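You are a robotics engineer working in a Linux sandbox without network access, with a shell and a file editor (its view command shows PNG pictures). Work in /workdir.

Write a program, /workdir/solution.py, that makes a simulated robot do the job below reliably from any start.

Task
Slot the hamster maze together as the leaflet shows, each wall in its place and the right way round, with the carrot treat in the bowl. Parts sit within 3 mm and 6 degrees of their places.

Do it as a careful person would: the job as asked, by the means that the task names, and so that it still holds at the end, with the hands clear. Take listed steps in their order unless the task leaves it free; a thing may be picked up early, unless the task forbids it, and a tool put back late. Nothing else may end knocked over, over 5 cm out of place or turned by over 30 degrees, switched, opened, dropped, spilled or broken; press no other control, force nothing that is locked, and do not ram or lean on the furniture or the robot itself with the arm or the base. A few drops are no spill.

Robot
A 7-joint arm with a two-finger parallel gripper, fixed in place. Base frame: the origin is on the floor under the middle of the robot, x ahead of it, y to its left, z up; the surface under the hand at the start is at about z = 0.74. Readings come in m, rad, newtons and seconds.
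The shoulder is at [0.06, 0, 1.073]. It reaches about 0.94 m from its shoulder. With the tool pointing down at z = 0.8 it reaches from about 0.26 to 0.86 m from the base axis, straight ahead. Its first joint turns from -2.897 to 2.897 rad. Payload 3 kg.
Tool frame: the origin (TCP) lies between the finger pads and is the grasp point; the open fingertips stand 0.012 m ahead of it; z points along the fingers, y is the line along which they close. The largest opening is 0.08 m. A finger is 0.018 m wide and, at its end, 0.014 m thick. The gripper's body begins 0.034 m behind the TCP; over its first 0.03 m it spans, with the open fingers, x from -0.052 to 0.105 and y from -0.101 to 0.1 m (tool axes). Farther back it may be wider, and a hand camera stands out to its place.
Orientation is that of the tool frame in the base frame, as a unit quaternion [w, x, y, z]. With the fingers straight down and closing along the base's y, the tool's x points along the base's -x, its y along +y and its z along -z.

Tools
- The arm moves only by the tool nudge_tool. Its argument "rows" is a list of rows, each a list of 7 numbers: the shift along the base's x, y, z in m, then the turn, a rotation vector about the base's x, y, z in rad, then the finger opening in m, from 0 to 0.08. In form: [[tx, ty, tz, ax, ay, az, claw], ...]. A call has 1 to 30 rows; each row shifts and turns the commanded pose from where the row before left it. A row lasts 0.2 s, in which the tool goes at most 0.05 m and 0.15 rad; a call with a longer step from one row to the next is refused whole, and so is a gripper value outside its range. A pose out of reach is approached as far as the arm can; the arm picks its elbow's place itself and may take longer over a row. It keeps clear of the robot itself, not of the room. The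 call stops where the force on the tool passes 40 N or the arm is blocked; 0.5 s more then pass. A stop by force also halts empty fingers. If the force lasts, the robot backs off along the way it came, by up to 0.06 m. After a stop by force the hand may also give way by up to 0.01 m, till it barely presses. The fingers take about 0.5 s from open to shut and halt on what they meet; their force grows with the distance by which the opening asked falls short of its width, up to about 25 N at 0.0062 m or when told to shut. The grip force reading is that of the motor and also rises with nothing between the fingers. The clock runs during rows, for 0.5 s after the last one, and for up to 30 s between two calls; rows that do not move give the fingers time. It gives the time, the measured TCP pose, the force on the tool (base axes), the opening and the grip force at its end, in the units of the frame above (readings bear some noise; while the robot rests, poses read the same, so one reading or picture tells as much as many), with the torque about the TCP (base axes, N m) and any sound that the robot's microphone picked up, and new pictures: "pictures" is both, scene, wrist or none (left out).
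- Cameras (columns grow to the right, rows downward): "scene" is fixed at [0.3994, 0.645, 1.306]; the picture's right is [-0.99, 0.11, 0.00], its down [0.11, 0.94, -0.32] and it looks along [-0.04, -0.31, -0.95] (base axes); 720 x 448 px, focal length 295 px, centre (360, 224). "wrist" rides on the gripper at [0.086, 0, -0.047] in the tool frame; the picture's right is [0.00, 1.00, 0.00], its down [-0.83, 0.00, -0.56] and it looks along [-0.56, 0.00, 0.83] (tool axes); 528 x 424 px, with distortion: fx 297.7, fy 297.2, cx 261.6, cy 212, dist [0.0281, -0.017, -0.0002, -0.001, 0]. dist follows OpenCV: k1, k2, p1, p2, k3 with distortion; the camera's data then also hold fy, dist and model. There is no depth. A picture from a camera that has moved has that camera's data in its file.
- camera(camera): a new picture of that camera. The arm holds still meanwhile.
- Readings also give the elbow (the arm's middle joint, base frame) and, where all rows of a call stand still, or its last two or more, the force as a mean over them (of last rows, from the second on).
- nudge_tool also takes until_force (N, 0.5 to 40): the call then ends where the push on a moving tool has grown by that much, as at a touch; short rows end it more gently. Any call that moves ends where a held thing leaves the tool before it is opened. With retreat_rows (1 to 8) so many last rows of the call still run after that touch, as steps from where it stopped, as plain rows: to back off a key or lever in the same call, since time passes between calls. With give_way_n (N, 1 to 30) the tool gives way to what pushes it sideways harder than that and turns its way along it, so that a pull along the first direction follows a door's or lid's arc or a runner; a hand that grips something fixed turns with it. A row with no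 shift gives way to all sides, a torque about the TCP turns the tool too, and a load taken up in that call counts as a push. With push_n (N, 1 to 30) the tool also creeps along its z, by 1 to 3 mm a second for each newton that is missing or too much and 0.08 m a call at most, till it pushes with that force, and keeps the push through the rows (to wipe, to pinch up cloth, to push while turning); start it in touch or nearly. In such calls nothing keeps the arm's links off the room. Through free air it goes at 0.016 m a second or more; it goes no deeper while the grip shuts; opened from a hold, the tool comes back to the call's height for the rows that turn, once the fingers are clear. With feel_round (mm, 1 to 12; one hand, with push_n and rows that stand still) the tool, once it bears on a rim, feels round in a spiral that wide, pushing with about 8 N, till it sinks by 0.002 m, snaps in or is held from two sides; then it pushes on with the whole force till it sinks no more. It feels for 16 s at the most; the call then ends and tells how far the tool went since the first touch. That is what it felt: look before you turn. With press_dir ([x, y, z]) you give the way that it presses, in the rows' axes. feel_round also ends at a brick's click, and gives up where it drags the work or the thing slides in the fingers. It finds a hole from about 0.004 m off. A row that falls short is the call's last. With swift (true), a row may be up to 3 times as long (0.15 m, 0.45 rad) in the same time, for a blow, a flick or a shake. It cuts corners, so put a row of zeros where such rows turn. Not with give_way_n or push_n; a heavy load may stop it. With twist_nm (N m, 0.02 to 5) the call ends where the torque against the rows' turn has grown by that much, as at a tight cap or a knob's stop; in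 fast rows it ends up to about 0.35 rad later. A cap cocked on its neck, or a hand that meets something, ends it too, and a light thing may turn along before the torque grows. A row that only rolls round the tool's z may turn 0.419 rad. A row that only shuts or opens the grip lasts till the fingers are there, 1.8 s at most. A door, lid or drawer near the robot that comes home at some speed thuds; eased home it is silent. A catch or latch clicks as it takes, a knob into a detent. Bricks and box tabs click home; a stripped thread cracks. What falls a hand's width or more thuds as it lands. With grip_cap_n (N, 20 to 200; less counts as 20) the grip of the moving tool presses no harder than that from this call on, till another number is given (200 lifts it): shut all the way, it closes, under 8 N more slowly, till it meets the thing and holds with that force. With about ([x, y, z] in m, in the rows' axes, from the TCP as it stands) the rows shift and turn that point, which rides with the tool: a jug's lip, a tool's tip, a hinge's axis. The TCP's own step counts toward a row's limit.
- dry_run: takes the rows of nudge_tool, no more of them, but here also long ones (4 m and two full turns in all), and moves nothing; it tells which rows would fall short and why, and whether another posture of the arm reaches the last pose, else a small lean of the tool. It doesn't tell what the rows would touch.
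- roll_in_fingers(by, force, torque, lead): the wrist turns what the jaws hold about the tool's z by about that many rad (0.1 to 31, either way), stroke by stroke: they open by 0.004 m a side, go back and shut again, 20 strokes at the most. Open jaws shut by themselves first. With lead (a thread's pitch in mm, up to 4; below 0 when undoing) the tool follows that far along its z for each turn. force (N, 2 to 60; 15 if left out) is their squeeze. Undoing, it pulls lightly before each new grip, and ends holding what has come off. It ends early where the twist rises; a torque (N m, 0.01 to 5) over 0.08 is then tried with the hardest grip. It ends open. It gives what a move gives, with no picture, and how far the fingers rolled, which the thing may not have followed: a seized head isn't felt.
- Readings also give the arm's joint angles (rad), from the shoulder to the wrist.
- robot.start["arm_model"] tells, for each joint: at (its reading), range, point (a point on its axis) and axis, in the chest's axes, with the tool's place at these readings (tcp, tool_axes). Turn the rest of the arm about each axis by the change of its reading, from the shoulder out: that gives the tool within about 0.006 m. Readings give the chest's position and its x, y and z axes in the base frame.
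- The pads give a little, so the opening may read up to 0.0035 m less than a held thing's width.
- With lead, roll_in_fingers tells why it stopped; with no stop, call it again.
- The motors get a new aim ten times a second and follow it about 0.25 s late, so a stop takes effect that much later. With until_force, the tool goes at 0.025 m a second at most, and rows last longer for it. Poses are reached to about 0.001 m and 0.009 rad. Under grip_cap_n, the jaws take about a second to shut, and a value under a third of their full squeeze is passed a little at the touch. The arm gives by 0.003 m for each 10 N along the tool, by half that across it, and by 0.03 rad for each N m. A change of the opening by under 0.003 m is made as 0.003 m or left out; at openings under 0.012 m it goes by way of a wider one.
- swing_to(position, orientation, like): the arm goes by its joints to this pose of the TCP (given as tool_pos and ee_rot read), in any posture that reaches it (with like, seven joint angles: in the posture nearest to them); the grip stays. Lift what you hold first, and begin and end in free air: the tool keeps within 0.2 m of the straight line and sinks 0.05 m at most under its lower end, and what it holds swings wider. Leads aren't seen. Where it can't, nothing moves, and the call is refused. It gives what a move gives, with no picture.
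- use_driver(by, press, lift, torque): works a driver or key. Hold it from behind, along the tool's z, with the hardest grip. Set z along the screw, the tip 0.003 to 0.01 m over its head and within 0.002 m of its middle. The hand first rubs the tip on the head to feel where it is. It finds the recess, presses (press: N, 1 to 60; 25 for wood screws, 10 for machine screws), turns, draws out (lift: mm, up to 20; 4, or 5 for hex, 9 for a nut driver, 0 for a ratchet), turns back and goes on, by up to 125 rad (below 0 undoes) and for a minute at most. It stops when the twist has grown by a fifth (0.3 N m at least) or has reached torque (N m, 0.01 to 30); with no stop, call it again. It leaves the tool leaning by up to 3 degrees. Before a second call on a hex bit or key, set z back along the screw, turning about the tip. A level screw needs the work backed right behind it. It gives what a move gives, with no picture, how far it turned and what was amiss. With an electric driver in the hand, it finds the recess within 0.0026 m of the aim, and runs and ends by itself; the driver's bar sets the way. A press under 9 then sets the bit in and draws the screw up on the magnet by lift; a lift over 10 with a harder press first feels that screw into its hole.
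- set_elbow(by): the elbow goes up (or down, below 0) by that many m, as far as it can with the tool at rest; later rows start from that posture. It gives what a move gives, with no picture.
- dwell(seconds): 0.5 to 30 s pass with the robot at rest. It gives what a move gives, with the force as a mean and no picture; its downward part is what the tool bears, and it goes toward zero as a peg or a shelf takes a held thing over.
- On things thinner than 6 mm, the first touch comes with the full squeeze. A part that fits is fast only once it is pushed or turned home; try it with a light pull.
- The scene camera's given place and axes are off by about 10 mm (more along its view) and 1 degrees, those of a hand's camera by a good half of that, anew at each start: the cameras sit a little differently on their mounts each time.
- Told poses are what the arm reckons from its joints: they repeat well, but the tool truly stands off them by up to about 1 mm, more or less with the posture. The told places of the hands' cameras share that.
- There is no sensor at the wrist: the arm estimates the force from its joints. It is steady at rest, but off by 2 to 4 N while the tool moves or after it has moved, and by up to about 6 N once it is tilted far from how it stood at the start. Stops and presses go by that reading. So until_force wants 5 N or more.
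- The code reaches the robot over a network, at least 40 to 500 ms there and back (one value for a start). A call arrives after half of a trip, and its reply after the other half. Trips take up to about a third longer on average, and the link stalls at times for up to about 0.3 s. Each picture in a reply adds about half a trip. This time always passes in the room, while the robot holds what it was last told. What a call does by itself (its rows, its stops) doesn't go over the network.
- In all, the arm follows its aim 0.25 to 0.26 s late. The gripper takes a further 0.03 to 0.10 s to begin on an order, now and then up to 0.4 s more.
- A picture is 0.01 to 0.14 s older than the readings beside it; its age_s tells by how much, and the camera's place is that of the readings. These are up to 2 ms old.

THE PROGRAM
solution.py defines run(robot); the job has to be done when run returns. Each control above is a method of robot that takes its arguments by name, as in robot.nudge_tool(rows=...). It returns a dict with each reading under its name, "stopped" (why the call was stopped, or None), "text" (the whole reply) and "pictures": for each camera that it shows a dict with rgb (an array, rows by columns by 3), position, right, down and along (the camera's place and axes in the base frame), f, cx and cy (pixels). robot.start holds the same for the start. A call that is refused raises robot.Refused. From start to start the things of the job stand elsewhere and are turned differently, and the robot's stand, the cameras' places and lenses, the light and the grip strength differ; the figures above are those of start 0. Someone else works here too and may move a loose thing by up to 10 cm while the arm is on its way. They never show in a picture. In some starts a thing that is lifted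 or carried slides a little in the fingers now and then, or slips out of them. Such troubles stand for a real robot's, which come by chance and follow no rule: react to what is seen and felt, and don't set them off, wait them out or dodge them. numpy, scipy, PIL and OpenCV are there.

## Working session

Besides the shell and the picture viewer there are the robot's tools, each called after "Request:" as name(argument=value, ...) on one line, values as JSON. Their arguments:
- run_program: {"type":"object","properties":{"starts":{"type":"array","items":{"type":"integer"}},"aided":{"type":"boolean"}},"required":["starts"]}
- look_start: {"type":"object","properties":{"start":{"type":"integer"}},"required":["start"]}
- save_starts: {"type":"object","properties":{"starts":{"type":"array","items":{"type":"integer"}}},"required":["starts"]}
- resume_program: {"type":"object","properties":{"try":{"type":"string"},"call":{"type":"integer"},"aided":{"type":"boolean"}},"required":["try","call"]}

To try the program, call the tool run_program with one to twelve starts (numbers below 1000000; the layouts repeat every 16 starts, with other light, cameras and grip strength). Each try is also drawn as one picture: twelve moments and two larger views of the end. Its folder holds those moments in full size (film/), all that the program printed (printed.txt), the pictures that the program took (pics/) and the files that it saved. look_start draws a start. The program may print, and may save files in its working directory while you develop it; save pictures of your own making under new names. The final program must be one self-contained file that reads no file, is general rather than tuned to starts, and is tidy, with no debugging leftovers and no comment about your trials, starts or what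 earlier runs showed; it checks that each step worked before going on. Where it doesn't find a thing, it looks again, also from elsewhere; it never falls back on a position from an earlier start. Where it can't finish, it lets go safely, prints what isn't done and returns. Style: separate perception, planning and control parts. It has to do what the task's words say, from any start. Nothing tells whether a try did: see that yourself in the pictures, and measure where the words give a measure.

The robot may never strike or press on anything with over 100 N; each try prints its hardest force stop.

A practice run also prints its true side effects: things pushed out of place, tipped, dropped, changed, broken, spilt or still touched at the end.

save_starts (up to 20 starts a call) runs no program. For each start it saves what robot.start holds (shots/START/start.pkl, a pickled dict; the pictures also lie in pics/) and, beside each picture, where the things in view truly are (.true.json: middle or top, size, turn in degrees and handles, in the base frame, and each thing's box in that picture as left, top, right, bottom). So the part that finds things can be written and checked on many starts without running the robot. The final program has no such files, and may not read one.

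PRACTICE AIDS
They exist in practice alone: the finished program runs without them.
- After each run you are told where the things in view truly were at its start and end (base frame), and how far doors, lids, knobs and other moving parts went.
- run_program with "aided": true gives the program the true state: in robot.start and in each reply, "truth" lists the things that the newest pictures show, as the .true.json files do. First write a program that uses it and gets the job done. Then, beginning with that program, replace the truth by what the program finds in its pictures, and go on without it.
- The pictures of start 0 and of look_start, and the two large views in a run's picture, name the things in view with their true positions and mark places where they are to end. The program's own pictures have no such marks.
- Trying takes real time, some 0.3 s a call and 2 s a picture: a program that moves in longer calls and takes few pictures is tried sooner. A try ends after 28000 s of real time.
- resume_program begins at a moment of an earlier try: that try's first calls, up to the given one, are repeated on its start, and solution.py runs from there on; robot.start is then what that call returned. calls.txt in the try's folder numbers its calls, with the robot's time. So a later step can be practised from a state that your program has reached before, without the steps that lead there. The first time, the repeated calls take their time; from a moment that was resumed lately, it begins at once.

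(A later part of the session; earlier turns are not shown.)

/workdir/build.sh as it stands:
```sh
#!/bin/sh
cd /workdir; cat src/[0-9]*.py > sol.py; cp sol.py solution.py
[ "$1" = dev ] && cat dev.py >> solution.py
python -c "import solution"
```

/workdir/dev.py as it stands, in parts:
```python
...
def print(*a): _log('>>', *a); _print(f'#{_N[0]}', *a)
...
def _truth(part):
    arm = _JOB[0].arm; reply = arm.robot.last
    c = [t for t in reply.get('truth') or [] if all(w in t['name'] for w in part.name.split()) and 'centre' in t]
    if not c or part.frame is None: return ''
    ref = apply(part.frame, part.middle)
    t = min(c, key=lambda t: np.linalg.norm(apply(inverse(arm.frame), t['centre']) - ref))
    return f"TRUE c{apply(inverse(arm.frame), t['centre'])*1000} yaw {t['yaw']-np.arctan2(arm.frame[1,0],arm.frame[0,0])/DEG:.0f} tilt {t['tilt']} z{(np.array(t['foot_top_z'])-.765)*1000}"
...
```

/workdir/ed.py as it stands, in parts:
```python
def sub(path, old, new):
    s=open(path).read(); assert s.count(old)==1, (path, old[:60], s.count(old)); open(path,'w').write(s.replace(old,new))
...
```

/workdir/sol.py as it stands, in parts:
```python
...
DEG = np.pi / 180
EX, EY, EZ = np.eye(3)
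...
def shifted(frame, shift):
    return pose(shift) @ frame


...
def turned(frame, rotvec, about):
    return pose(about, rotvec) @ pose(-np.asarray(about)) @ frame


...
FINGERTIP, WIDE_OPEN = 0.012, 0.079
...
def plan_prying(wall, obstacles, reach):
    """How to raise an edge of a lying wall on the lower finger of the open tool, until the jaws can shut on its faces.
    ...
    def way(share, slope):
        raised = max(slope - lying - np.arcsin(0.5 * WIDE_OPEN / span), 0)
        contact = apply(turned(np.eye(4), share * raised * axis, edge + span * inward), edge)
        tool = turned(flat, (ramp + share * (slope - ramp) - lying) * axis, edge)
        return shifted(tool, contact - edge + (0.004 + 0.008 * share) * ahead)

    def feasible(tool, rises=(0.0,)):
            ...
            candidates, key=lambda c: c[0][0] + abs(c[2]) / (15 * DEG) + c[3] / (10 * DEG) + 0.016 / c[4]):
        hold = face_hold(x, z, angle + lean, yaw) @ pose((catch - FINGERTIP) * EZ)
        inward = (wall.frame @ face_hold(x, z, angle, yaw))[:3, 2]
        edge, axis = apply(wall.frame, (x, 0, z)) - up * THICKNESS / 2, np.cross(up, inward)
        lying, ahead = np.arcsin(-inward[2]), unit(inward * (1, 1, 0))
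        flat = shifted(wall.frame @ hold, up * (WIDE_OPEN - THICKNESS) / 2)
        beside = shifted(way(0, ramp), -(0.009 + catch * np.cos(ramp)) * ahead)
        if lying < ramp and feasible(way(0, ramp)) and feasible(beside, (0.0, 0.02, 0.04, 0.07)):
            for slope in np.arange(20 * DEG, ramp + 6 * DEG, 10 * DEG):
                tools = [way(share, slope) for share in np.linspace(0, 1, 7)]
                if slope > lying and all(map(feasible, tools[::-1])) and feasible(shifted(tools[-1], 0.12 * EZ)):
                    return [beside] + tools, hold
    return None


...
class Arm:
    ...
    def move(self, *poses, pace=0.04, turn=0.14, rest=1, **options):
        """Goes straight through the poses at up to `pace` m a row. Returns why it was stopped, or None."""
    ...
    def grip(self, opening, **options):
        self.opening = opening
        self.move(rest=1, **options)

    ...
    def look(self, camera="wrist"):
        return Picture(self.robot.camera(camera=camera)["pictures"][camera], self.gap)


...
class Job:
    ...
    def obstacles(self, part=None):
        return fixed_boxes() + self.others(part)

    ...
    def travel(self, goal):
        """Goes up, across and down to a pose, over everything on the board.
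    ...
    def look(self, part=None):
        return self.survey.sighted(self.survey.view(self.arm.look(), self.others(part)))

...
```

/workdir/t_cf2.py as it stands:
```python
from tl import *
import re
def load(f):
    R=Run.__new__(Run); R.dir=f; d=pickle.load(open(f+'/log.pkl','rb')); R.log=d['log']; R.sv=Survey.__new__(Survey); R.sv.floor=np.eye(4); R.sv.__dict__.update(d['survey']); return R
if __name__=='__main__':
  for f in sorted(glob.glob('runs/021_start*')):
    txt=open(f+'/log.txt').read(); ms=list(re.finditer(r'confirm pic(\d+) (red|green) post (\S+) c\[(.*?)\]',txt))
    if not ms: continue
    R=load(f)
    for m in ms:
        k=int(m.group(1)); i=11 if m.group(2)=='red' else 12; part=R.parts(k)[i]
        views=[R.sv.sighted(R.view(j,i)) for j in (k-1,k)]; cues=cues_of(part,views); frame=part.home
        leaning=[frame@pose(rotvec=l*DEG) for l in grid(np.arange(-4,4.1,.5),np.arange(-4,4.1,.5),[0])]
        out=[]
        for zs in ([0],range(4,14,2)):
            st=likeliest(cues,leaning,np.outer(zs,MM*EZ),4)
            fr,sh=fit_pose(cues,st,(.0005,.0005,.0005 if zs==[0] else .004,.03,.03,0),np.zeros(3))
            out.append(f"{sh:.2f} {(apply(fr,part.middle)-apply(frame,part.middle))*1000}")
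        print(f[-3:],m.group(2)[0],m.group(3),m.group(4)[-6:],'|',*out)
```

```bash
cd /workdir; sed -n 280,560p src/70_job.py; cat d_pry.py mkres.py dev.py t_pry.py ed.py
```

```text
        A wall that sticks deep in the other walls' slits is left there, as drawing it out would lift them too.
        """
        arm, part = self.arm, self.held.part
        hover = shifted(goal, (entry + 0.004) * EZ)
        for offset in np.array([(0, 0, 0), (0, 0, 0), (0, 0.7, 0), (0, -0.7, 0), (1, 0, 0), (-1, 0, 0)]) * MM:
            self.bring(hover @ pose(offset), 3)
            if isinstance(part, Carrot):
                arm.lower((goal @ inverse(self.held.in_hand))[2, 3])
                return goal
            rises = self.sink(goal, entry)
            if rises.max() < (SEATED if isinstance(part, Wall) else entry / 2):
                return goal
            if rises.max() < entry / 3 or rises.min() < SEATED and rises.max() < min(entry, 0.012) - 0.0015:
                return part.frame
            arm.move(shifted(arm.aim, (entry + 0.008 - rises.min()) * EZ), pace=0.01, rest=2)
        raise Trouble(f"the {part.name} does not go into its place")

    def press_home(self, wall):
        """Presses on a wall that stands too high in its place, at its higher end first, and feels how high it is then."""
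        arm, home, rises = self.arm, nearest_home(wall, self.survey.floor), []
        arm.opening = 0.0
        spots = [(wall.shape.bays[k], 0, wall.shape.height + FINGERTIP) for k in (0, -1)]
        for spot in sorted(spots, key=lambda spot: -apply(wall.frame, spot)[2]):
            top = apply(home, spot)
            tool = min((tool_down(top, yaw * DEG) for yaw in range(-135, 180, 45)),
                       key=lambda tool: strain(shifted(tool, 0.004 * EZ), 0.0, self.obstacles(wall), self.reach)
                       + awkward(tool, self.reach))
            self.travel(at_height(tool, apply(wall.frame, spot)[2] + 0.02))
            arm.lower(top[2] - 0.004, 12.0)
            arm.press(15.0)
            rises.append(arm.tool[2, 3] - top[2])
            arm.move(shifted(arm.aim, 0.02 * EZ), rest=0)
        wall.frame = shifted(home, max(*rises, 0.0) * EZ)

    def straighten(self, post):
        """Sets a post that leans in its hole upright, by shutting the fingers on its head."""
        arm, home = self.arm, nearest_home(post, self.survey.floor)
        yaw = np.arctan2(post.frame[1, 2], post.frame[0, 2])
        tool = min((tool_down(apply(home, POST_HEAD_Z * EZ), yaw + turn) for turn in (0, np.pi)),
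                   key=lambda tool: awkward(tool, self.reach))
        arm.opening = post.width + 0.024
        self.travel(shifted(tool, 0.04 * EZ))
        miss = difference(arm.aim, self.look().tool)[0]
        arm.move(shifted(tool, miss), pace=0.01, until_force=6)
        arm.grip(0.0)
        arm.grip(post.width + 0.009)
        arm.move(shifted(arm.aim, 0.04 * EZ), pace=0.01, rest=0)
        post.frame = home

    def carry_over(self, goal, height):
        self.travel(shifted(goal, (height + self.held.sag + 0.01) * EZ) @ inverse(self.held.in_hand))

    def release(self, frame):
        arm, part, self.held = self.arm, self.held.part, None
        part.frame = frame
        arm.grip(max(arm.gap, part.width) + 0.009)
        arm.move(shifted(arm.aim, 0.04 * EZ), pace=0.01, rest=0)

    def plan_home(self, part):
        candidates = [(cost, hold) for cost, hold in holds(part) if in_sight(part, hold)]
        return plan_carry(part, candidates, homes(part, self.survey.floor), self.obstacles(part), self.reach)

    def carry_home(self, part, hold, goal):
        self.take(part, hold)
        self.carry_over(goal, part.entry)
        self.release(self.seat(goal, part.entry))

    def handy_slots(self, wall):
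        """The free rack slots, first those from which a wall can be carried home."""
        return sorted(free_slots(wall, self.others(wall)),
                      key=lambda slot: (self.planned_at(wall, slot, self.plan_home) is None, np.linalg.norm(slot[:2, 3])))

    def rack(self):
        """Stands the held wall in the rack. It is first pressed on a rail, which sets it level in the fingers."""
        arm, wall, depth = self.arm, self.held.part, RAIL_Z - BOARD_Z
        for in_hand, slot in product((self.held.in_hand, self.held.gripped), self.handy_slots(wall)):
            self.held.in_hand, hold = in_hand, inverse(in_hand)
            if strain(slot @ hold, wall.width + 0.009, self.obstacles(wall), self.reach) < np.inf:
                break
        else:
            raise Trouble(f"no slot can be reached with the {wall.name}")
        on_rail = slot @ pose((0, np.mean(RAIL_SIDES), depth))
        self.carry_over(on_rail, 0.0)
        arm.lower((on_rail @ hold)[2, 3] - 0.012, 6.0)
        arm.press(10.0)
        view = self.survey.view(arm.look(), [])
        wall.frame = on_rail
        self.held = follow(wall, view)
        arm.move(shifted(arm.aim, 0.008 * EZ), pace=0.008, rest=2)
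        self.seat(slot, depth)
        self.release(slot)
        wall.frame = self.read_slot(wall, slot)

    def set_down(self):
        """Lowers the held part where it is until it rests on something, and lets go."""
        arm = self.arm
        arm.lower((at_height(self.held.part.home, TABLE_Z) @ inverse(self.held.in_hand))[2, 3], 5.0)
        self.release(arm.tool @ self.held.in_hand)

    def let_go(self):
        """Frees the hand after a mishap. Returns whether the part's place is known afterwards."""
        arm, part = self.arm, self.held and self.held.part
        try:
            if isinstance(part, Wall) and arm.gap > part.least_gap:
                self.rack()
                return True
            if part and arm.gap > part.least_gap:
                self.carry_over(part.rest, part.entry)
                self.set_down()
        except Trouble as trouble:
            print(f"{part.name}: {trouble}")
            if self.held and arm.gap > part.least_gap:
                self.set_down()
        if self.held:
            part.frame, self.held = arm.tool @ self.held.in_hand, None
        arm.grip(min(arm.gap + 0.02, WIDE_OPEN))
        arm.move(at_height(arm.aim, max(arm.aim[2, 3], 0.16)))
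        return False

    def planned_at(self, part, frame, plan):
        """The plan that there would be for a part if it were at another pose."""
        frame, part.frame = part.frame, frame
        result = plan(part)
        part.frame = frame
        return result

    def drag(self, part, plan):
        """Slides a part with one fingertip to a place for which there is a plan."""
        arm = self.arm
        for tool, shift in plan_drags(part, self.obstacles(part), self.reach):
            if self.planned_at(part, shifted(part.frame, shift), plan):
                break
        else:
            raise Trouble(f"the {part.name} can't be reached")
        arm.opening, self.latest = WIDE_OPEN, {}
        self.travel(shifted(tool, 0.025 * EZ))
        if arm.lower(tool[2, 3] - 0.008, 5.0):
            arm.rub([shifted(arm.aim, share * shift) for share in np.linspace(0.05, 1, 20)], 5.0)
        part.frame = shifted(part.frame, (arm.tool[:3, 3] - tool[:3, 3]) * (1, 1, 0))
        arm.move(shifted(arm.aim, 0.03 * EZ), pace=0.01, rest=0)

    def rake(self, part, plan):
        """Slides a small part to a place for which there is a plan, with a post that then goes back where it was."""
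        arm = self.arm
        post = min((post for post in self.posts() if post is not part),
                   key=lambda post: np.linalg.norm(post.frame[:3, 3] - part.frame[:3, 3]))
        obstacles = fixed_boxes() + self.others(part, post)
        rakes = list(islice(plan_rakes(part, post, obstacles, self.reach), 12))
        if not rakes:
            raise Trouble(f"the {part.name} can't be reached")
        hold, way, end = next((rake for rake in rakes if self.planned_at(part, rake[2], plan)), rakes[0])
        self.take(post, hold)
        self.carry_over(way[0], BOWL_HEIGHT)
        self.bring(shifted(way[0], (BOWL_HEIGHT + 0.01) * EZ), 2)
        if not arm.lower((way[0] @ inverse(self.held.in_hand))[2, 3]):
            arm.move(*(shifted(arm.aim, frame[:3, 3] - way[0][:3, 3]) for frame in way[1:]), pace=0.03, until_force=7)
            part.frame = end
        self.carry_over(post.rest, post.entry)
        self.release(self.seat(post.rest, post.entry + 0.002))

    def rearrange(self, part, plan):
        """Puts a part down anew as planned, or first slides it to where that can be done."""
        planned = plan(part)
        if planned:
            hold, goal = planned
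            self.take(part, hold)
            self.travel(shifted(goal @ inverse(self.held.in_hand), 0.015 * EZ))
            self.set_down()
        else:
            self.rake(part, plan)
        return False

    def pry_up(self, wall):
        """Picks up a lying wall."""
        arm, plan = self.arm, plan_prying(wall, self.obstacles(wall), self.reach)
        if not plan:
            raise Trouble(f"the {wall.name} can't be reached")
        (beside, *way), hold = plan
        arm.opening, self.latest = WIDE_OPEN, {}
        self.travel(shifted(beside, 0.04 * EZ))
        miss = difference(arm.aim, self.look(wall).tool)[0]
        if arm.move(*(shifted(tool, miss) for tool in [beside] + way), pace=0.008, until_force=8):
            raise Trouble(f"the fingers met something at the {wall.name}")
        self.clasp(wall)
        wall.frame = arm.tool @ inverse(hold)
        self.held = Held(wall, arm.tool)
        if abs(hold[0, 3]) > wall.shape.half - 0.02:
            self.regrip()

    def regrip(self):
        """Moves the fingers from the held wall's end to its top edge, while it stands on its other end."""
        arm, wall = self.arm, self.held.part
        plan = plan_regrip(wall, inverse(self.held.in_hand), self.obstacles(wall), self.reach)
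        if not plan:
            raise Trouble(f"there is no room to stand the {wall.name} on its end")
        place, (first, *way) = plan
        self.travel(shifted(place @ first, 0.025 * EZ))
        if not arm.lower((place @ first)[2, 3] - 0.015, 5.0):
            raise Trouble(f"the {wall.name} does not come to stand")
        arm.grip(wall.width + 0.008)
        arm.move(*(place @ hold for hold in way), pace=0.01, turn=0.08)
        self.clasp(wall)
        wall.frame = place
        self.held = Held(wall, arm.tool)

    def advance(self, part):
        """Takes one step toward bringing a part home. Returns whether its place is known afterwards."""
        astray = isinstance(part, Wall) and slot_at(part.frame) is None
        if isinstance(part, Wall) and not astray:
            self.before, part.rest = self.latest.get(part.shape) or self.overview(part), part.frame
        obstacles = self.obstacles(part)
        if isinstance(part, (Wall, Post)) and above_home(part, self.survey.floor):
            (self.press_home if isinstance(part, Wall) else self.straighten)(part)
            return self.check(part)
        if isinstance(part, Bowl) and tilt(part.frame) > 50 * DEG:
            return self.rearrange(part, lambda bowl: plan_tipping(bowl, obstacles, self.reach))
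        plan = None if astray else self.plan_home(part)
        if plan:
            self.carry_home(part, *plan)
            return self.check(part)
        if isinstance(part, Post):
            places = [place for place in resting_places(part, obstacles) if self.planned_at(part, place, self.plan_home)]
            return self.rearrange(part, lambda post: plan_carry(post, holds(post), places, obstacles, self.reach))
        if not isinstance(part, Wall):
            self.rake(part, self.plan_home)
            return False
        plan = plan_carry(part, holds(part), self.handy_slots(part)[:1], obstacles, self.reach)
        if plan:
            self.take(part, plan[0])
        else:
            self.pry_up(part)
        self.rack()
        return True

    def fit(self, part):
        """Brings a part home, whatever happens to it on the way. Returns whether it is there."""
        known = part.frame is not None
        for _ in range(ATTEMPTS):
            try:
                if not known:
                    self.find(part)
                if at_home(part, self.survey.floor):
                    return True
                known = self.advance(part)
            except Trouble as trouble:
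                print(f"{part.name}: {trouble}")
                known = self.let_go()
                if part.frame is None:
                    break
        return False

    def prepare(self):
        self.find_maze_floor()
        for shape in (CROSS, LONG):
            self.read_rack(shape)
        self.read_stands()

    def build(self):
        self.prepare()
        for part in self.parts:
            if part not in self.done:
                if not self.fit(part):
                    break
                self.done.append(part)
        self.go_to_look(FLOOR_VIEWS)


def run(robot):
    job = Job(robot)
    try:
        job.build()
    except Trouble as trouble:
        print(trouble)
    left = [part.name for part in job.parts if part not in job.done]
    print(f"Not in place: {', '.join(left)}." if left else "The maze is complete.")

def _diag(self):
    wall = next(p for p in self.parts if p not in self.done); arm = self.arm
    (beside, *way), hold = plan_prying(wall, self.obstacles(wall), self.reach)
    arm.opening = WIDE_OPEN
    self.travel(shifted(beside, 0.04 * EZ))
    for tool in [beside] + way:
        arm.move(tool, pace=0.008); arm.look(); print(arm.tool[:3, 3] * 1000, _truth(wall))
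    arm.grip(0); arm.look(); print(arm.gap, _truth(wall))
Job.build = _diag
"""mkres.py TRY CALL [extra.py]: dev build that resumes from a logged state."""
import sys,pickle,base64,glob,os
os.system('./build.sh dev')
d=glob.glob(f'runs/{sys.argv[1]}')[0]; call=int(sys.argv[2]); L=pickle.load(open(d+'/log.pkl','rb'))
st=L['state'][call]
import numpy as np
blob=base64.b64encode(pickle.dumps(dict(call=call,survey={**L['survey'],'floor':np.eye(4) if st.get('floor') is None else st['floor']},frames=st['frames'],start=L['start']))).decode()
s=open('solution.py').read()+f"\n_RESUME = {blob!r}\n"
for f in sys.argv[3:]: s+=open(f).read()
open('solution.py','w').write(s); print(os.path.basename(d),[int(x[2]) for x in st['frames']])


# ---- development log (not part of the final program)
import pickle as _pickle, time as _time, base64 as _b64, traceback as _tb
np.set_printoptions(precision=1, suppress=True, linewidth=190)
_BEFORE = [None]; _LAST = [0]; _STATE = {}; _RESUME = None; _LOG = []; _JOB = [None]; _N = [0]; _TXT = []; _TRUTH = {}; _SUM = []
_print = print
def _log(*a): _TXT.append(' '.join(str(x) for x in a))
def print(*a): _log('>>', *a); _print(f'#{_N[0]}', *a)
def _r(T, ref=None):
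    d, r = difference(T, np.eye(4) if ref is None else ref); return f"{d*1000} {r/DEG}"
def _truth(part):
    arm = _JOB[0].arm; reply = arm.robot.last
    c = [t for t in reply.get('truth') or [] if all(w in t['name'] for w in part.name.split()) and 'centre' in t]
    if not c or part.frame is None: return ''
    ref = apply(part.frame, part.middle)
    t = min(c, key=lambda t: np.linalg.norm(apply(inverse(arm.frame), t['centre']) - ref))
    return f"TRUE c{apply(inverse(arm.frame), t['centre'])*1000} yaw {t['yaw']-np.arctan2(arm.frame[1,0],arm.frame[0,0])/DEG:.0f} tilt {t['tilt']} z{(np.array(t['foot_top_z'])-.765)*1000}"
def _p(part, frame=None):
    frame = part.frame if frame is None else frame
    if frame is None: return 'None'
    return f"c{apply(frame, part.middle)*1000} yaw {np.arctan2(frame[1,0],frame[0,0])/DEG:.1f} roll {np.arctan2(frame[2,1],frame[2,2])/DEG:.1f} pitch {-np.arcsin(frame[2,0])/DEG:.1f}"
class _Robot:
    def __init__(self, robot):
        self._r = robot; self.start = robot.start; self.last = {}; self.Refused = robot.Refused
        if _RESUME: self.start = {**_pickle.loads(_b64.b64decode(_RESUME))['start'], **robot.start}
    def __getattr__(self, name):
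        f = getattr(self._r, name)
        def call(**k):
            job = _JOB[0]
            _STATE[_N[0]] = dict(frames=[(p.frame, p.rest, p in job.done) for p in job.parts], held=job.held is not None, floor=job.survey and job.survey.floor, before=_BEFORE[0])
            rep = f(**k); _N[0] += 1
            if name == 'camera':
                self.last = rep
                d = {c: {**p, 'rgb': cv2.imencode('.png', np.asarray(p['rgb'], np.uint8))[1]} for c, p in rep['pictures'].items()}
                _LOG.append(dict(n=_N[0], pictures=d, truth=rep.get('truth'), gap=job.arm.gap, held=job.held and (job.held.part.name, job.held.in_hand), frames=[(p.name, p.frame) for p in job.parts], floor=job.survey and job.survey.floor))
                _LAST[0] = len(_LOG) - 1
            elif name != 'dry_run':
                A = job.arm; T = inverse(A.frame) @ tool_pose(rep)
                extra = [l[:100] for l in rep['text'].split('\n') if 'sound' in l or 'hear' in l or 'reach' in l]
                _log(f"   #{_N[0]} {name[:5]} t{rep['clock']:.0f} at{T[:3,3]*1000} off{_r(T, A.aim)} F{A.frame[:3,:3].T@rep['contact_force']} gap {rep['finger_gap']*1000:.1f} q3 {rep['joint angles'][2]:.2f}", ('TOUCH' if 'changed by as much' in (rep['stopped'] or '') else (rep['stopped'] or '').replace('stopped in ','')[:45]), *extra)
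            return rep
        return call
def _wrap(cls, name, after=None, before=None):
    f = cls[name] if isinstance(cls, dict) else getattr(cls, name)
    def g(self, *a, **k):
        if before: before(self, *a, **k)
        r = f(self, *a, **k)
        if after: after(self, r, *a, **k)
        return r
    if isinstance(cls, dict): cls[name] = g
    else: setattr(cls, name, g)
def _after_measure(self, r, view): _log(f"  pic{len(_LOG)-1} measure {self.share:.2f} {r} slid {_r(self.in_hand, self.gripped)}")
_wrap(HeldRound, 'measure', _after_measure); _wrap(HeldWall, 'measure', _after_measure)
_wrap(Job, 'sight_load', lambda self, r: _log('  sight', _p(self.held.part), _truth(self.held.part)))
def _before_fit(self, part): _log(f'== {part.name} (call {_N[0]})'); _SUM.append(_N[0])
_wrap(Job, 'overview', lambda self, r, wall: _log(f' overview pics {len(_LOG)-2} {len(_LOG)-1}'))
_wrap(Job, 'fit', before=_before_fit)
_wrap(Job, 'take', before=lambda self, part, hold: _log(f" take {_p(part)} hold {hold[:3,3]*1000} lean {np.arcsin(-hold[2,0])/DEG:.0f}", _truth(part)))
_wrap(Job, 'find', lambda self, r, part: _log(f" found pic{len(_LOG)-1} {_p(part)}", _truth(part)))
_wrap(globals(), 'confirm', lambda part, r, *a: _log(f" confirm pic{len(_LOG)-1} {part.name} {r[1]:.2f} {_p(part, r[0])}", _truth(part)))
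for _f in ('locate_bowl', 'locate_carrot', 'locate_post'):
    _wrap(globals(), _f, lambda part, r, *a: _log(f" locate pic{len(_LOG)-1} {r[1]:.2f} {_p(part, r[0])}"))
_wrap(globals(), 'carrot_in_bowl', lambda part, r, *a: _log(f" carrot in bowl pic{len(_LOG)-1} {r}", _truth(part)))
_wrap(Job, 'find_maze_floor', lambda self, r: _log('board', _r(self.survey.board), 'quality', round(self.survey.quality, 2), 'mount', _r(self.survey.mount, MOUNT)))
_wrap(Job, 'read_rack', lambda self, r, shape: _log('rack', [(w.colour, np.round(w.frame[:2, 3] * 1000, 1).tolist(), round(np.arctan2(w.frame[1,0], w.frame[0,0]) / DEG)) for w in self.walls(shape)]))
def _init(self, r, robot):
    _JOB[0] = self
    if _RESUME:
        st = _pickle.loads(_b64.b64decode(_RESUME)); _N[0] = st['call']
        self.survey = Survey.__new__(Survey); self.survey.__dict__.update(st['survey']); self.set_board(self.survey.board)
        for p, (f, rest, d) in zip(self.parts, st['frames']):
            p.frame, p.rest = f, rest
            if d: self.done.append(p)
        self.prepare = lambda: None
_wrap(Job, '__init__', _init)
_wrap(Survey, 'follow_floor', lambda self, r, views: np.allclose(r, np.eye(4)) or _log(' floor moved', _r(self.floor)))
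_wrap(globals(), 'place_in_slot', lambda views, r, *a: _log(f" in slot pic{len(_LOG)-1} {r[1]:.2f} {r[0][:3,3]*1000}"))
_wrap(Job, 'rises', lambda self, r, goal: _log('  rises', r * 1000))
_wrap(Job, 'press_home', lambda self, r, wall: _log(' pressed', _p(wall)))
_wrap(Job, 'rack', before=lambda self: _log(' rack'))
_run = run
def run(robot):
    t0 = _time.time()
    try: _run(_Robot(robot))
    except Exception: print(_tb.format_exc()[-700:])
    finally:
        sv = _JOB[0].survey
        _pickle.dump(dict(start={k: _JOB[0].start[k] for k in ('arm_model', 'chest position')}, log=_LOG, state=_STATE, survey=sv and dict(board=sv.board, mount=sv.mount, edge_bias=sv.edge_bias)), open('log.pkl', 'wb'))
        open('log.txt', 'w').write('\n'.join(_TXT) + '\n')
        _print('calls', np.diff(_SUM + [_N[0]]).tolist(), 'pics', len(_LOG), 'real', round(_time.time() - t0))
_wrap(Job, 'drag', lambda self, r, part, plan: _log(' dragged', _p(part)), before=lambda self, part, plan: _log(' drag', _p(part)))
_wrap(Job, 'rake', lambda self, r, part, plan: _log(' raked', _p(part)), before=lambda self, part, plan: _log(' rake', _p(part)))
_wrap(globals(), 'search_wall', lambda w, r, *a: _log(f' search pic{len(_LOG)-1} {_p(w, r)}'))
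_wrap(globals(), 'locate_wall', lambda w, r, *a: _log(f' locate pic{len(_LOG)-1} {r[1]:.2f} {_p(w, r[0])}'))
_wrap(Job, 'pry_up', before=lambda self, wall: _log(' pry', _p(wall), _truth(wall)))
_wrap(globals(), 'plan_prying', lambda w, r, *a: _log(' plan pry', r and f"hold{r[1][:3,3]*1000} ang {np.arctan2(-r[1][0,2],-r[1][2,2])/DEG:.0f} roll {np.arccos(-r[0][0][2,2])/DEG:.0f}>{np.arccos(-r[0][-1][2,2])/DEG:.0f} at{r[0][0][:3,3]*1000}"))
_wrap(Job, 'regrip', before=lambda self: _log(' regrip'))
from t_cf2 import *
class Rb: pass
def job_at(name, call):
    d=pickle.load(open(f'runs/{name}/log.pkl','rb')); rb=Rb(); rb.start=pickle.load(open(f'shots/{int(name.split("start")[1].split("_")[0])%16}/start.pkl','rb')); rb.start.update(d['start'])
    J=Job(rb); J.set_board(d['survey']['board']); J.survey=Rb(); J.survey.floor=np.eye(4)
    for p,(f,rest,done) in zip(J.parts,d['state'][call]['frames']):
        p.frame,p.rest=f,rest
        if done: J.done.append(p)
    return J
def show(w,r):
    if r is None: return 'NONE'
    tools,hold=r
    return f"hold{hold[:3,3]*1000} ang {np.arctan2(-hold[0,2],-hold[2,2])/DEG:.0f} from vertical {np.arccos(-tools[0][2,2])/DEG:.0f}>{np.arccos(-tools[-1][2,2])/DEG:.0f} at{tools[0][:3,3]*1000}>{tools[-1][:3,3]*1000}"
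if __name__=='__main__':
  for name,call in (('024_start121',248),('024_start123',139)):
    J=job_at(name,call); w=next(p for p in J.parts if p not in J.done); t=time.time()
    print(w.name,show(w,plan_prying(w,J.obstacles(w),J.reach)),round(time.time()-t,1))
def sub(path, old, new):
    s=open(path).read(); assert s.count(old)==1, (path, old[:60], s.count(old)); open(path,'w').write(s.replace(old,new))
def between(path, start, end, new):
    s=open(path).read(); i=s.index(start); j=s.index(end,i) if end else len(s); open(path,'w').write(s[:i]+new+s[j:])
B,K,S,P,L,A,J=('src/'+n+'.py' for n in '10_base 20_kit 30_see 40_parts 50_plan 60_arm 70_job'.split())
```

```bash
cd /workdir; ls runs | tail -8; d=$(ls -d runs/026*); cat $d/printed.txt; cat $d/log.txt | cut -c1-220; cat last.py; ls $d $d/film; cat $d/calls.txt | tail -30
```

```text
024_start118
024_start119
024_start120
024_start121
024_start122
024_start123
025_start123
026_start123
#142 [-426.8   55.3   21.1] TRUE c[-314.6   52.9   -0. ] yaw 0 tilt 90 z[-2.  2.]
#144 [-411.8   55.5   21.1] TRUE c[-311.1   53.6   -0. ] yaw -1 tilt 90 z[-2.  2.]
#146 [-410.5   55.5   46.8] TRUE c[-302.6   53.6    8. ] yaw 0 tilt 90 z[-3. 19.]
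#148 [-406.5   55.4   73. ] TRUE c[-299.    52.9   -0. ] yaw 0 tilt 90 z[-2.  2.]
#150 [-401.    55.6   97.2] TRUE c[-299.    52.9   -0. ] yaw 0 tilt 90 z[-2.  2.]
#152 [-393.1   55.7  121.5] TRUE c[-299.    52.9   -0. ] yaw 0 tilt 90 z[-2.  2.]
#154 [-383.3   55.6  145.2] TRUE c[-299.    52.9   -0. ] yaw 0 tilt 90 z[-2.  2.]
#156 [-371.6   56.   166.7] TRUE c[-299.    52.9   -0. ] yaw 0 tilt 90 z[-2.  2.]
#158 0.0 TRUE c[-299.    52.9   -0. ] yaw 0 tilt 90 z[-2.  2.]
#158 Not in place: green long wall, yellow long wall, white cross wall, red cross wall, brown cross wall, brown cross wall, pink cross wall, red post, green post.
calls [] pics 9 real 30
 plan pry hold[-134.    0.   41.] ang -90 roll 35>50 at[-427.    54.    21.7]
   #140 nudge t255 at[-426.8   55.2   61.2] off[ 0.2  1.2 -0.6] [-0.4 -0.   0.2] F[ 0.4  1.3 -0.7] gap 79.2 q3 0.38 
   #141 nudge t257 at[-426.8   55.3   21.1] off[ 0.2  1.3 -0.7] [-0.4 -0.   0.2] F[ 1.   1.7 -1. ] gap 79.2 q3 0.36 
>> [-426.8   55.3   21.1] TRUE c[-314.6   52.9   -0. ] yaw 0 tilt 90 z[-2.  2.]
   #143 nudge t259 at[-411.8   55.5   21.1] off[-0.1  1.6 -0.7] [-0.4 -0.   0.2] F[-0.4  0.6  0.2] gap 79.2 q3 0.36 
>> [-411.8   55.5   21.1] TRUE c[-311.1   53.6   -0. ] yaw -1 tilt 90 z[-2.  2.]
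   #145 nudge t261 at[-410.5   55.5   46.8] off[-0.2  1.4 -0.7] [-0.4 -0.1  0.1] F[ 0.2  2.2 -0.2] gap 79.2 q3 0.35 
>> [-410.5   55.5   46.8] TRUE c[-302.6   53.6    8. ] yaw 0 tilt 90 z[-3. 19.]
   #147 nudge t263 at[-406.5   55.4   73. ] off[0.3 1.2 0.1] [-0.1  0.   0.2] F[ 1.2  1.8 -1.6] gap 79.2 q3 0.34 
>> [-406.5   55.4   73. ] TRUE c[-299.    52.9   -0. ] yaw 0 tilt 90 z[-2.  2.]
   #149 nudge t266 at[-401.    55.6   97.2] off[ 0.1  1.4 -0.7] [-0.2  0.1  0.1] F[ 1.1 -0.1 -0.2] gap 79.2 q3 0.33 
>> [-401.    55.6   97.2] TRUE c[-299.    52.9   -0. ] yaw 0 tilt 90 z[-2.  2.]
   #151 nudge t268 at[-393.1   55.7  121.5] off[ 0.2  1.3 -0.7] [-0.3  0.1 -0.2] F[0.5 0.6 0. ] gap 79.2 q3 0.31 
>> [-393.1   55.7  121.5] TRUE c[-299.    52.9   -0. ] yaw 0 tilt 90 z[-2.  2.]
   #153 nudge t270 at[-383.3   55.6  145.2] off[ 0.2  1.2 -0.5] [-0.4 -0.1  0.1] F[ 0.6  1.3 -0.5] gap 79.2 q3 0.30 
>> [-383.3   55.6  145.2] TRUE c[-299.    52.9   -0. ] yaw 0 tilt 90 z[-2.  2.]
   #155 nudge t273 at[-371.6   56.   166.7] off[ 0.1  1.5 -1.5] [-0.3 -0.2  0.1] F[ 1.1  0.  -0.5] gap 79.2 q3 0.28 
>> [-371.6   56.   166.7] TRUE c[-299.    52.9   -0. ] yaw 0 tilt 90 z[-2.  2.]
   #157 nudge t274 at[-371.6   56.1  167.5] off[ 0.1  1.6 -0.7] [-0.3 -0.2  0.1] F[ 1.2  0.1 -0.9] gap 0.0 q3 0.28 
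>> 0.0 TRUE c[-299.    52.9   -0. ] yaw 0 tilt 90 z[-2.  2.]
>> Not in place: green long wall, yellow long wall, white cross wall, red cross wall, brown cross wall, brown cross wall, pink cross wall, red post, green post.
from t_cf2 import *
d=sorted(glob.glob('runs/0*'))[-1] if not sys.argv[1].startswith('0') or len(sys.argv[1])<4 else 'runs/'+sys.argv.pop(1)
R=load(d); ks=[int(k) for k in sys.argv[1:]]
sheet([R.pic(k).rgb for k in ks],cols=min(len(ks),3) if len(ks)!=4 else 2,scale=.75)
runs/026_start123:
calls.txt
film
film.png
log.pkl
log.txt
pics
printed.txt
solution.py

runs/026_start123/film:
00_247s.png
01_247s.png
02_247s.png
03_261s.png
04_261s.png
05_261s.png
06_261s.png
07_261s.png
08_261s.png
09_275s.png
10_275s.png
11_275s.png
129 225.9 s nudge_tool
130 230.1 s nudge_tool
131 230.3 s camera
132 233.4 s nudge_tool
133 233.7 s camera
134 241.3 s nudge_tool
135 242.6 s set_elbow
136 242.8 s camera
137 245.9 s nudge_tool
138 247.4 s set_elbow
139 247.7 s camera
140 254.7 s nudge_tool
141 256.9 s nudge_tool
142 257.1 s camera
143 258.8 s nudge_tool
144 259.1 s camera
145 261.1 s nudge_tool
146 261.4 s camera
147 263.4 s nudge_tool
148 263.7 s camera
149 265.8 s nudge_tool
150 266.1 s camera
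151 268.2 s nudge_tool
152 268.4 s camera
153 270.5 s nudge_tool
154 270.7 s camera
155 272.8 s nudge_tool
156 273.1 s camera
157 274.5 s nudge_tool
158 274.8 s camera
```

```bash
cd /workdir; cat src/40_parts.py | sed -n 250,524p
```

```text
        return pose(head), 0.0
    scores = np.zeros(len(ways))
    for view in views:
        image = cv2.GaussianBlur(np.log(view.picture.rgb + 10), (0, 0), 1.5)
        aside = 1.8 * POST_RADIUS * unit(np.cross(ways[:, None], shafts - view.eye[:3, 3]))
        left, middle, right = (sample(image, view.picture.project(view.eye, shafts + k * aside)) for k in (-1, 0, 1))
        contrast = np.minimum(np.linalg.norm(middle - left, axis=2), np.linalg.norm(middle - right, axis=2))
        woody = np.exp(-0.5 * np.sum(((middle[..., ::2] - middle[..., 1:2] - SHAFT_HUE) / (0.25, 0.45)) ** 2, axis=2))
        scores += np.sum(np.where(view.shows(shafts), np.tanh(contrast / 0.3) * woody, 0.4), axis=1)
    starts, pivot = [], POST_HEAD_Z * EZ
    for _ in range(8):
        way = ways[np.argmax(scores)]
        scores[ways @ way > np.cos(5 * DEG)] = 0
        starts.append(axis_frame(head, -way) @ pose(-pivot))
    frame, share = fit_pose(cues_of(post, views), starts, (0.004, 0.004, 0.004, 0.05, 0.05, 0), pivot, (6, 3, 2))
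    return axis_frame(frame[:3, 3], frame[:3, 2]), share


def confirm(part, views, frame):
    """A part at a pose where it was left. A post may also lean, and a bowl may have stuck a little above it."""
    cues = cues_of(part, views)
    if isinstance(part, Wall):
        return fit_pose(cues, [frame], (0.001, 0.0005, 0.0003, 0.02, 0.002, 0.002), np.zeros(3), (2, 2))
    step, rises, play = (0.5, [0], 0.0005) if isinstance(part, Post) else (1, range(0, 14, 2), 0.003)
    leaning = [frame @ pose(rotvec=lean * step * DEG) for lean in grid(*[np.arange(-4 / step, 4.1 / step)] * 2, [0])]
    starts = [frame] + likeliest(cues, leaning, np.outer(rises, MM * EZ), 4)
    return fit_pose(cues, starts, (play, play, play, 0.03, 0.03, 0), np.zeros(3))


def carrot_in_bowl(carrot, view, bowl):
    """Whether enough orange shows in the mouth of the bowl."""
    mouth = np.vstack([Outline.circle(BOWL_HEIGHT * EZ, radius, count).points
                       for radius, count in ((0.003, 6), (0.007, 14), (0.011, 22))])
    pixels = view.picture.project(view.eye, apply(bowl, mouth))
    return sample(colour_mask(carrot, view.picture.rgb).astype(np.float32), pixels[None]).mean() > 0.1


def face_points(frame, eye, xs, zs):
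    """Points on the face of a wall that is turned to the camera."""
    side = np.sign(apply(inverse(frame), eye[:3, 3])[1]) * (THICKNESS / 2 + 1e-4)
    return apply(frame, np.stack(np.meshgrid(xs, side, zs), axis=-1).reshape(-1, 3))


def wall_colour(view, shape, frame):
    xs = np.add.outer(shape.bays, (-0.015, -0.005, 0.005, 0.015)).ravel()
    points = face_points(frame, view.eye, xs, shape.height - np.array([0.008, 0.013]))
    return hues(np.median(view.colours(points), axis=0))


def right_way_round(wall, view, frame):
    """The wall's pose, or that pose turned end for end, whichever puts its doorways where they show."""
    shape, marks = wall.shape, []
    for bay in shape.bays:
        z = shape.door_height - np.array([0.005, 0.008, 0.011])
        door, card = (np.log(np.maximum(view.colours(face_points(frame, view.eye, bay + np.array(xs), z)), 0) + 4)
                      for xs in ((-0.006, 0.0, 0.006), (-0.024, 0.024)))
        change = np.median(door, axis=0) - np.median(card, axis=0)
        marks.append(np.linalg.norm(change - 0.7 * change.mean()))
    turned_round = np.dot(marks, wall.doors[::-1]) > np.dot(marks, wall.doors) + 0.15
    return frame @ pose(rotvec=np.pi * EZ) if turned_round else frame


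def place_in_slot(views, shape, slot):
    """Finds how far along its slot a racked wall stands, by its ends and slits."""
    profile = wall_profile(shape)
    profile = profile.only((profile.along[:, 2] > 0.5) & (profile.points[:, 2] > RAIL_Z - BOARD_Z))
    starts = [slot @ pose(shift * MM * EX) for shift in range(-36, 37, 6)]
    found, share = fit_pose([cue for view in views for cue in wall_cues(view, shape, profile)], starts,
                            (0.005, 0.0003, 0, 0.01, 0, 0), np.zeros(3), (4, 2))
    return slot @ pose((inverse(slot) @ found)[0, 3] * EX), share


def still_there(wall, views, before):
    """Whether the band above a wall's doorways looks as it did in the earlier views, at the place the wall came from."""
    shape, changes = wall.shape, []
    for view, then in zip(views, before):
        points = face_points(wall.rest, view.eye, np.add.outer(shape.bays, np.arange(-0.024, 0.025, 0.004)).ravel(),
                             np.linspace(shape.door_height + 0.004, shape.height - 0.004, 6))
        now, earlier = (np.log(np.maximum(each.colours(points), 0) + 10) - np.log(np.median(each.picture.rgb) + 10)
                        for each in (view, then))
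        changes += list(np.abs(now - earlier).max(axis=1)[view.shows(points) & then.shows(points)])
    return np.sum(np.array(changes) < 0.2) > 0.4 * len(changes)


def new_paint(wall, view, before):
    """For each pixel, how much it looks like a wall's paint and unlike the same place in an earlier view (0 to 1).

    Where a brown or white wall stood then, a change tells little, as wood and paper look much the same.
    """
    now, then = (cv2.GaussianBlur(each.picture.rgb, (0, 0), 1.2) for each in (view, before))
    ground = view.picture.on_level(view.eye, view.picture.pixels, 0.0).reshape(now.shape)
    change = np.log(now + 10) - np.log(np.maximum(sample(then, before.picture.project(before.eye, ground)), 0) + 10)
    change -= np.median(change, axis=(0, 1))
    change = np.tanh((np.linalg.norm(change - 0.7 * change.mean(axis=2, keepdims=True), axis=2) / 0.08) ** 2)
    if wall.colour in ("brown", "white"):
        change[hidden([wall_box(wall.shape, wall.rest, 0.004)], view.eye, ground)] = 0.35
    paint = np.array(PAINTS[wall.colour])
    misfit = np.min([np.linalg.norm(hues(now) - gloss * paint, axis=2) for gloss in (0.55, 0.8, 1.1)], axis=0)
    return change * np.exp(-(misfit / (0.2 + 0.15 * np.linalg.norm(paint))) ** 4)


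def search_wall(wall, views, before):
    """The rough pose of a wall that has come to a new place since two earlier views.

    Poses are drawn at random, and again and again around those whose card covers the new paint best.
    """
    shape, random = wall.shape, np.random.default_rng(0)
    points = grid(np.linspace(-1, 1, 29) * (shape.half + 0.005), [0], np.linspace(-0.005, shape.height + 0.005, 7))
    doorway = np.any(np.abs(points[:, :1] - np.array(shape.bays)[wall.doors]) < DOOR_HALF, axis=1) & (points[:, 2] < shape.door_height)
    card = (wall_box(shape, np.eye(4)).distance(points) < 0) & ~doorway
    paints, depths = [new_paint(wall, *pair) for pair in zip(views, before)], [view.depths() for view in views]

    def scores(middles, turns):
        places = middles[:, None] + np.einsum("nij,mj->nmi", turns.as_matrix(), points - wall.middle)
        total = -np.sum(card & (places[..., 2] < TABLE_Z), axis=1)
        for view, paint, depth in zip(views, paints, depths):
            column, row = np.moveaxis(np.int32(np.clip(view.picture.project(view.eye, places) + 0.5, 0, view.picture.size - 1)), -1, 0)
            seen = np.linalg.norm(places - view.eye[:3, 3], axis=2) < depth[row, column] + 0.004
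            total = total + np.sum(np.where(card, seen * (paint[row, column] - 0.3), -0.7 * paint[row, column]), axis=1)
        return total

    patches = cv2.GaussianBlur(paints[0], (0, 0), 6).ravel() ** 4
    pixels = views[0].picture.pixels.reshape(-1, 2)[random.choice(len(patches), 12000, p=patches / patches.sum())]
    middles = views[0].picture.on_level(views[0].eye, pixels, random.uniform(TABLE_Z, 0.08, (len(pixels), 1)))
    turns = Rotation.from_euler("xz", random.uniform(-np.pi, np.pi, (len(pixels), 2)))
    for spread in 0.7 ** np.arange(9):
        best = np.argsort(-scores(middles, turns))[:int(20 + 280 * spread)]
        middles, turns = middles[np.resize(best, 4000)], turns[np.resize(best, 4000)]
        noise = spread * random.normal(size=(4000, 6)) * (np.arange(4000) >= len(best))[:, None]
        middles, turns = middles + 0.012 * noise[:, :3], turns * Rotation.from_rotvec(noise[:, 3:] * (0.3, 0.08, 0.08))
    return pose(middles[0], turns[0].as_rotvec()) @ pose(-wall.middle)


def locate_wall(wall, views, rough):
    """A wall near a rough pose, whichever way up and round it is."""
    shape = wall.shape
    feet = np.sort(np.r_[-shape.half, shape.half, np.add.outer(np.array(shape.bays)[wall.doors], (-DOOR_HALF, DOOR_HALF)).ravel()])
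    lines = [Outline.line((left + 0.003, 0, 0), (right - 0.003, 0, 0), EZ, round((right - left) / 0.014))
             for left, right in feet.reshape(-1, 2)]
    lines += [Outline.line((x, 0, 0.003), (x, 0, shape.door_height - 0.02), (-1) ** (k + 1) * EX, 3) for k, x in enumerate(feet[1:-1])]
    lines += [Outline.line((bay - 0.005, 0, shape.door_height), (bay + 0.005, 0, shape.door_height), EZ, 3)
              for bay in np.array(shape.bays)[wall.doors]]
    cues = [cue for view in views for cue in wall_cues(view, shape, Outline.join([wall_profile(shape)] + lines))]
    turns = [Rotation.from_euler("xz", turn, degrees=True).as_rotvec()
             for turn in product(np.add.outer((0, 180), range(-24, 25, 6)).ravel(), (0, 180))]
    frames = [rough @ pose(wall.middle, turn) @ pose(-wall.middle) for turn in turns]
    starts = likeliest(cues, frames, grid(*[np.arange(-6, 7, 3)] * 2, np.arange(-9, 10, 3)) * MM, 8)
    return fit_pose(cues, starts, (0.005, 0.005, 0.005, 0.1, 0.03, 0.03), wall.middle)


def clamped(part, frame):
    """A part's pose in the tool frame as the closing jaws leave it: in their middle, with its y across them."""
    up = unit(frame[:3, 2] * (1, 0, 1))
    across = EY * (np.sign(frame[1, 1]) if isinstance(part, Wall) else 1)
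    result = pose(frame[:3, 3] * (1, 0, 1))
    result[:3, :3] = np.array([np.cross(across, up), across, up]).T
    return result


def as_held(part, frame, hold):
    """A part's pose, turned about its own z as `clamped` will turn it for this hold."""
    return frame @ hold @ clamped(part, inverse(hold))


class Held:
    """A part in the fingers. `in_hand` is its pose in the tool frame, and `sag` how much lower it may come to hang."""

    sag = 0.018

    def __init__(self, part, tool):
        self.part = part
        self.in_hand = self.gripped = clamped(part, inverse(tool) @ part.frame)
        self.pivot = inverse(self.gripped)[:3, 3]

    def slid(self, along, up, turn):
        return self.gripped @ pose(self.pivot + (along, 0, up), turn * EY) @ pose(-self.pivot)

    def measure(self, view):
        """Brings `in_hand` up to date. Returns False if the part has moved too far to be followed."""
        return True


class HeldRound(Held):
    """Follows a bowl or a post in the fingers by its edges."""

    def measure(self, view):
        def fit(starts, spread):
            return fit_pose(cues, [view.tool @ start for start in starts], spread, self.pivot)

        cues = cues_of(self.part, [view])
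        turns = np.arange(-9, 10, 3) if isinstance(self.part, Post) else (-8, 0, 8)
        frame, share = fit([self.gripped], (0.0007, 0.0003, 0.0007, 0.01, 0.01, 0))
        if share < 0.75:
            moved = fit([self.in_hand] + [self.slid(0, up * MM, turn * DEG) for up in range(-15, 4, 3) for turn in turns],
                        (0.0015, 0.0003, 0.0015, 0.01, 0.03, 0))
            if moved[1] > share + 0.1:
                frame, share = moved
        if share > 0.3:
            self.in_hand = inverse(view.tool) @ frame
        self.share = share
        return True


class HeldWall(Held):
    """Follows a wall in the fingers by the pattern of its corrugated top edge, which the camera sees from close by."""

    sag = 0.04

    def __init__(self, part, view):
        super().__init__(part, view.tool)
        shape = part.shape
        self.camera = inverse(view.tool) @ view.eye
        xs = np.arange(-shape.half + 0.003, shape.half - 0.003, 0.0004)
        self.strip = np.stack(np.meshgrid(xs, np.array([-1.1, 0, 1.1]) * MM, shape.height), axis=-1)[:, :, 0]
        pixels = view.picture.project(self.camera, apply(self.gripped, self.strip))
        keep = view.picture.contains(pixels[1], 6) & (np.abs(xs - self.pivot[0]) > 0.014)
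        if shape is LONG:
            keep &= np.min(np.abs(xs[:, None] - shape.slots), axis=1) > 0.006
        self.strip = self.strip[:, keep]
        self.slide = np.zeros(3)
        self.pattern = self.read(view.picture, self.slide[None])[0][0]

    def read(self, picture, slides):
        """The top edge's pattern for each slide (along, up, turn), and where it lies in the picture."""
        x, y, z = np.moveaxis(self.strip - self.pivot, -1, 0)
        along, up, turn = slides.T[..., None, None]
        cos, sin = np.cos(turn), np.sin(turn)
        points = np.stack(np.broadcast_arrays(along + cos * x + sin * z, y, up - sin * x + cos * z), axis=-1)
        pixels = picture.project(self.camera, apply(self.gripped, points + self.pivot))
        grey = np.log(cv2.GaussianBlur(picture.rgb.sum(axis=2), (0, 0), 1.0) + 20)
        values = sample(grey, pixels.reshape(len(slides), -1, 2)).reshape(pixels.shape[:-1])
        return values - ndimage.gaussian_filter1d(values, 12, axis=2), picture.contains(pixels)

    def likeness(self, picture, slides):
        values, inside = self.read(picture, slides)
        a, b = values * inside, self.pattern * inside
        match = np.sum(a * b, axis=(1, 2)) / np.sqrt(np.sum(a * a, axis=(1, 2)) * np.sum(b * b, axis=(1, 2)) + 1e-9)
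        return match * np.minimum(inside.mean(axis=(1, 2)) + 0.25, 1)

    def measure(self, view):
        def best(slides):
            likeness = self.likeness(view.picture, slides)
            score = likeness - np.minimum(0.03 * np.linalg.norm(slides[:, :2], axis=1) / MM, 0.06)
            return slides[np.argmax(score)], likeness[np.argmax(score)]

        slide, likeness = best(np.vstack([grid([0], [0], np.arange(-6, 6, 0.1) * DEG), self.slide]))
        for scale in (0.4, 0.3, 0.3, 0.2, 0.1, 0.05):
            slide, likeness = best(slide + scale * grid(*[np.arange(-2, 3)] * 3) * (MM, MM, DEG))
        self.share = likeness
        if likeness < 0.75 or np.abs(slide[:2]).max() > 0.002:
            self.sag = 0.12
            return False
        self.slide, self.in_hand = slide, self.slid(*slide)
        return True


def follow(part, view):
    """Begins to follow a part that has just been gripped, as far as the camera can see it.

    A post that is gripped by its neck needs no following, as its head keeps it from sliding.
    """
    held = Held(part, view.tool)
    by_neck = isinstance(part, Post) and view.picture.gap < POST_RADIUS + POST_HEAD_RADIUS
    if by_neck or isinstance(part, Carrot) or not in_sight(part, inverse(held.in_hand)):
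        return held
    return HeldWall(part, view) if isinstance(part, Wall) else HeldRound(part, view.tool)


def in_sight(part, hold):
    """Whether the camera has a good view of a wall's top edge or a post's shaft, when the part is held like this."""
    if isinstance(part, Wall):
        return abs(hold[2, 0]) < 5 * DEG and hold[0, 3] * hold[0, 0] < 0.062
    return not isinstance(part, Post) or hold[2, 0] < 5 * DEG
```

```bash
cd /workdir; python - <<'E'
from ed import *
sub(L,"""        tool = turned(flat, (ramp + share * (slope - ramp) - lying) * axis, edge)
        return shifted(tool, contact - edge + (0.004 + 0.008 * share) * ahead)
""","""        flattened = max(share * (ramp - slope), (contact - edge)[2] / 0.08)
        tool = turned(flat, (max(ramp - flattened, slope) - lying) * axis, edge)
        return shifted(tool, contact - edge + (0.004 + 0.008 * np.sqrt(share)) * ahead)
""")
sub(L,"for slope in np.arange(20 * DEG, ramp + 6 * DEG, 10 * DEG):","for slope in np.arange(20 * DEG, ramp + DEG, 5 * DEG):")
sub(L,"for share in np.linspace(0, 1, 7)]","for share in (0, 0.04, 0.11, 0.2, 0.33, 0.5, 0.68, 0.86, 1)]")
E
cat > d_pry.py <<'E'

def _diag(self):
    wall = next(p for p in self.parts if p not in self.done); arm = self.arm
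    (beside, under, *way), hold = plan_prying(wall, self.obstacles(wall), self.reach)
    arm.opening = WIDE_OPEN
    self.travel(shifted(beside, 0.04 * EZ))
    arm.move(beside, under, pace=0.008, until_force=8); arm.look(); print(arm.tool[:3, 3] * 1000, _truth(wall))
    arm.move(*way, pace=0.045, rest=0); arm.look(); print(arm.tool[:3, 3] * 1000, _truth(wall))
    arm.grip(0); arm.look(); print(arm.gap, _truth(wall))
    arm.move(shifted(arm.aim, 0.05*EZ)); arm.look(); print(arm.gap, _truth(wall))
Job.build = _diag
E
./build.sh; python t_pry.py; python mkres.py 024_start123 139 d_pry.py
```

```text
brown cross wall hold[-107.    0.   14.] ang -90 from vertical 20>30 at[206.41 -46.93  18.2 ]>[202.11  40.01 180.62] 3.0
green long wall hold[-134.    0.   41.] ang -90 from vertical 35>45 at[-426.96   54.     21.72]>[-356.14   54.49  185.12] 0.2
024_start123 [1, 1, 1, 1, 0, 0, 0, 0, 0, 0, 0, 0, 0]
```

Request:
resume_program(try="024_start123", call=139, aided=true)

```text
start 123: the program ran to its end; ended at 267 s after 10 calls; force stops 0; side effects: none; picture: runs/027_start123/film.png
truly, at the start (base frame, m): green long wall middle [0.317, 0.566, 0.79], turned -45.0 degrees; yellow long wall middle [0.388, 0.637, 0.79], turned -45.0 degrees; blue long wall middle [0.282, 0.531, 0.79], turned -45.0 degrees; brown long wall middle [0.353, 0.602, 0.79], turned -45.0 degrees; brown cross wall middle [0.698, 0.193, 0.784], turned -45.0 degrees; red cross wall middle [0.762, 0.129, 0.784], turned -45.0 degrees; white cross wall middle [0.666, 0.225, 0.784], turned -45.0 degrees; pink cross wall middle [0.73, 0.161, 0.784], turned -45.0 degrees; brown cross wall middle [0.793, 0.098, 0.784], turned -45.0 degrees; green marker post middle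 [0.192, 0.522, 0.809], turned -45.0 degrees; red marker post middle [0.235, 0.479, 0.809], turned -45.0 degrees; treat bowl middle [0.256, 0.433, 0.762], turned -34.0 degrees; carrot treat middle [0.477, 0.153, 0.756], turned -30.0 degrees; maze floor middle [0.524, 0.344, 0.757], turned -45.0 degrees
truly, at the end (base frame, m): green long wall middle [0.364, 0.578, 0.765], turned -45.0 degrees; yellow long wall middle [0.388, 0.637, 0.79], turned -45.0 degrees; blue long wall middle [0.553, 0.373, 0.794], turned -45.0 degrees; brown long wall middle [0.595, 0.416, 0.794], turned -45.0 degrees; brown cross wall middle [0.698, 0.193, 0.784], turned -45.0 degrees; red cross wall middle [0.762, 0.129, 0.784], turned -45.0 degrees; white cross wall middle [0.666, 0.225, 0.784], turned -45.0 degrees; pink cross wall middle [0.73, 0.161, 0.784], turned -45.0 degrees; brown cross wall middle [0.793, 0.098, 0.784], turned -45.0 degrees; green marker post middle [0.192, 0.522, 0.809], turned -45.0 degrees; red marker post middle [0.235, 0.479, 0.809], turned -45.0 degrees; treat bowl middle [0.553, 0.247, 0.766], turned -113.0 degrees; hamster maze work board middle [0.5, 0.349, 0.752], turned -45.0 degrees; maze floor middle [0.524, 0.344, 0.757], turned -45.0 degrees
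#143 [-411.8   52.9   21.5] TRUE c[-310.4   52.9   -0. ] yaw 0 tilt 90 z[-2.  2.]
#145 [-355.6   54.2  185.1] TRUE c[-278.5   52.2   -0. ] yaw 0 tilt 90 z[-2.  2.]
#147 0.0 TRUE c[-278.5   52.2   -0. ] yaw 0 tilt 90 z[-2.  2.]
#149 0.0 TRUE c[-278.5   52.2   -0. ] yaw 0 tilt 90 z[-2.  2.]
#149 Not in place: green long wall, yellow long wall, white cross wall, red cross wall, brown cross wall, brown cross wall, pink cross wall, red post, green post.
calls [] pics 4 real 19
```

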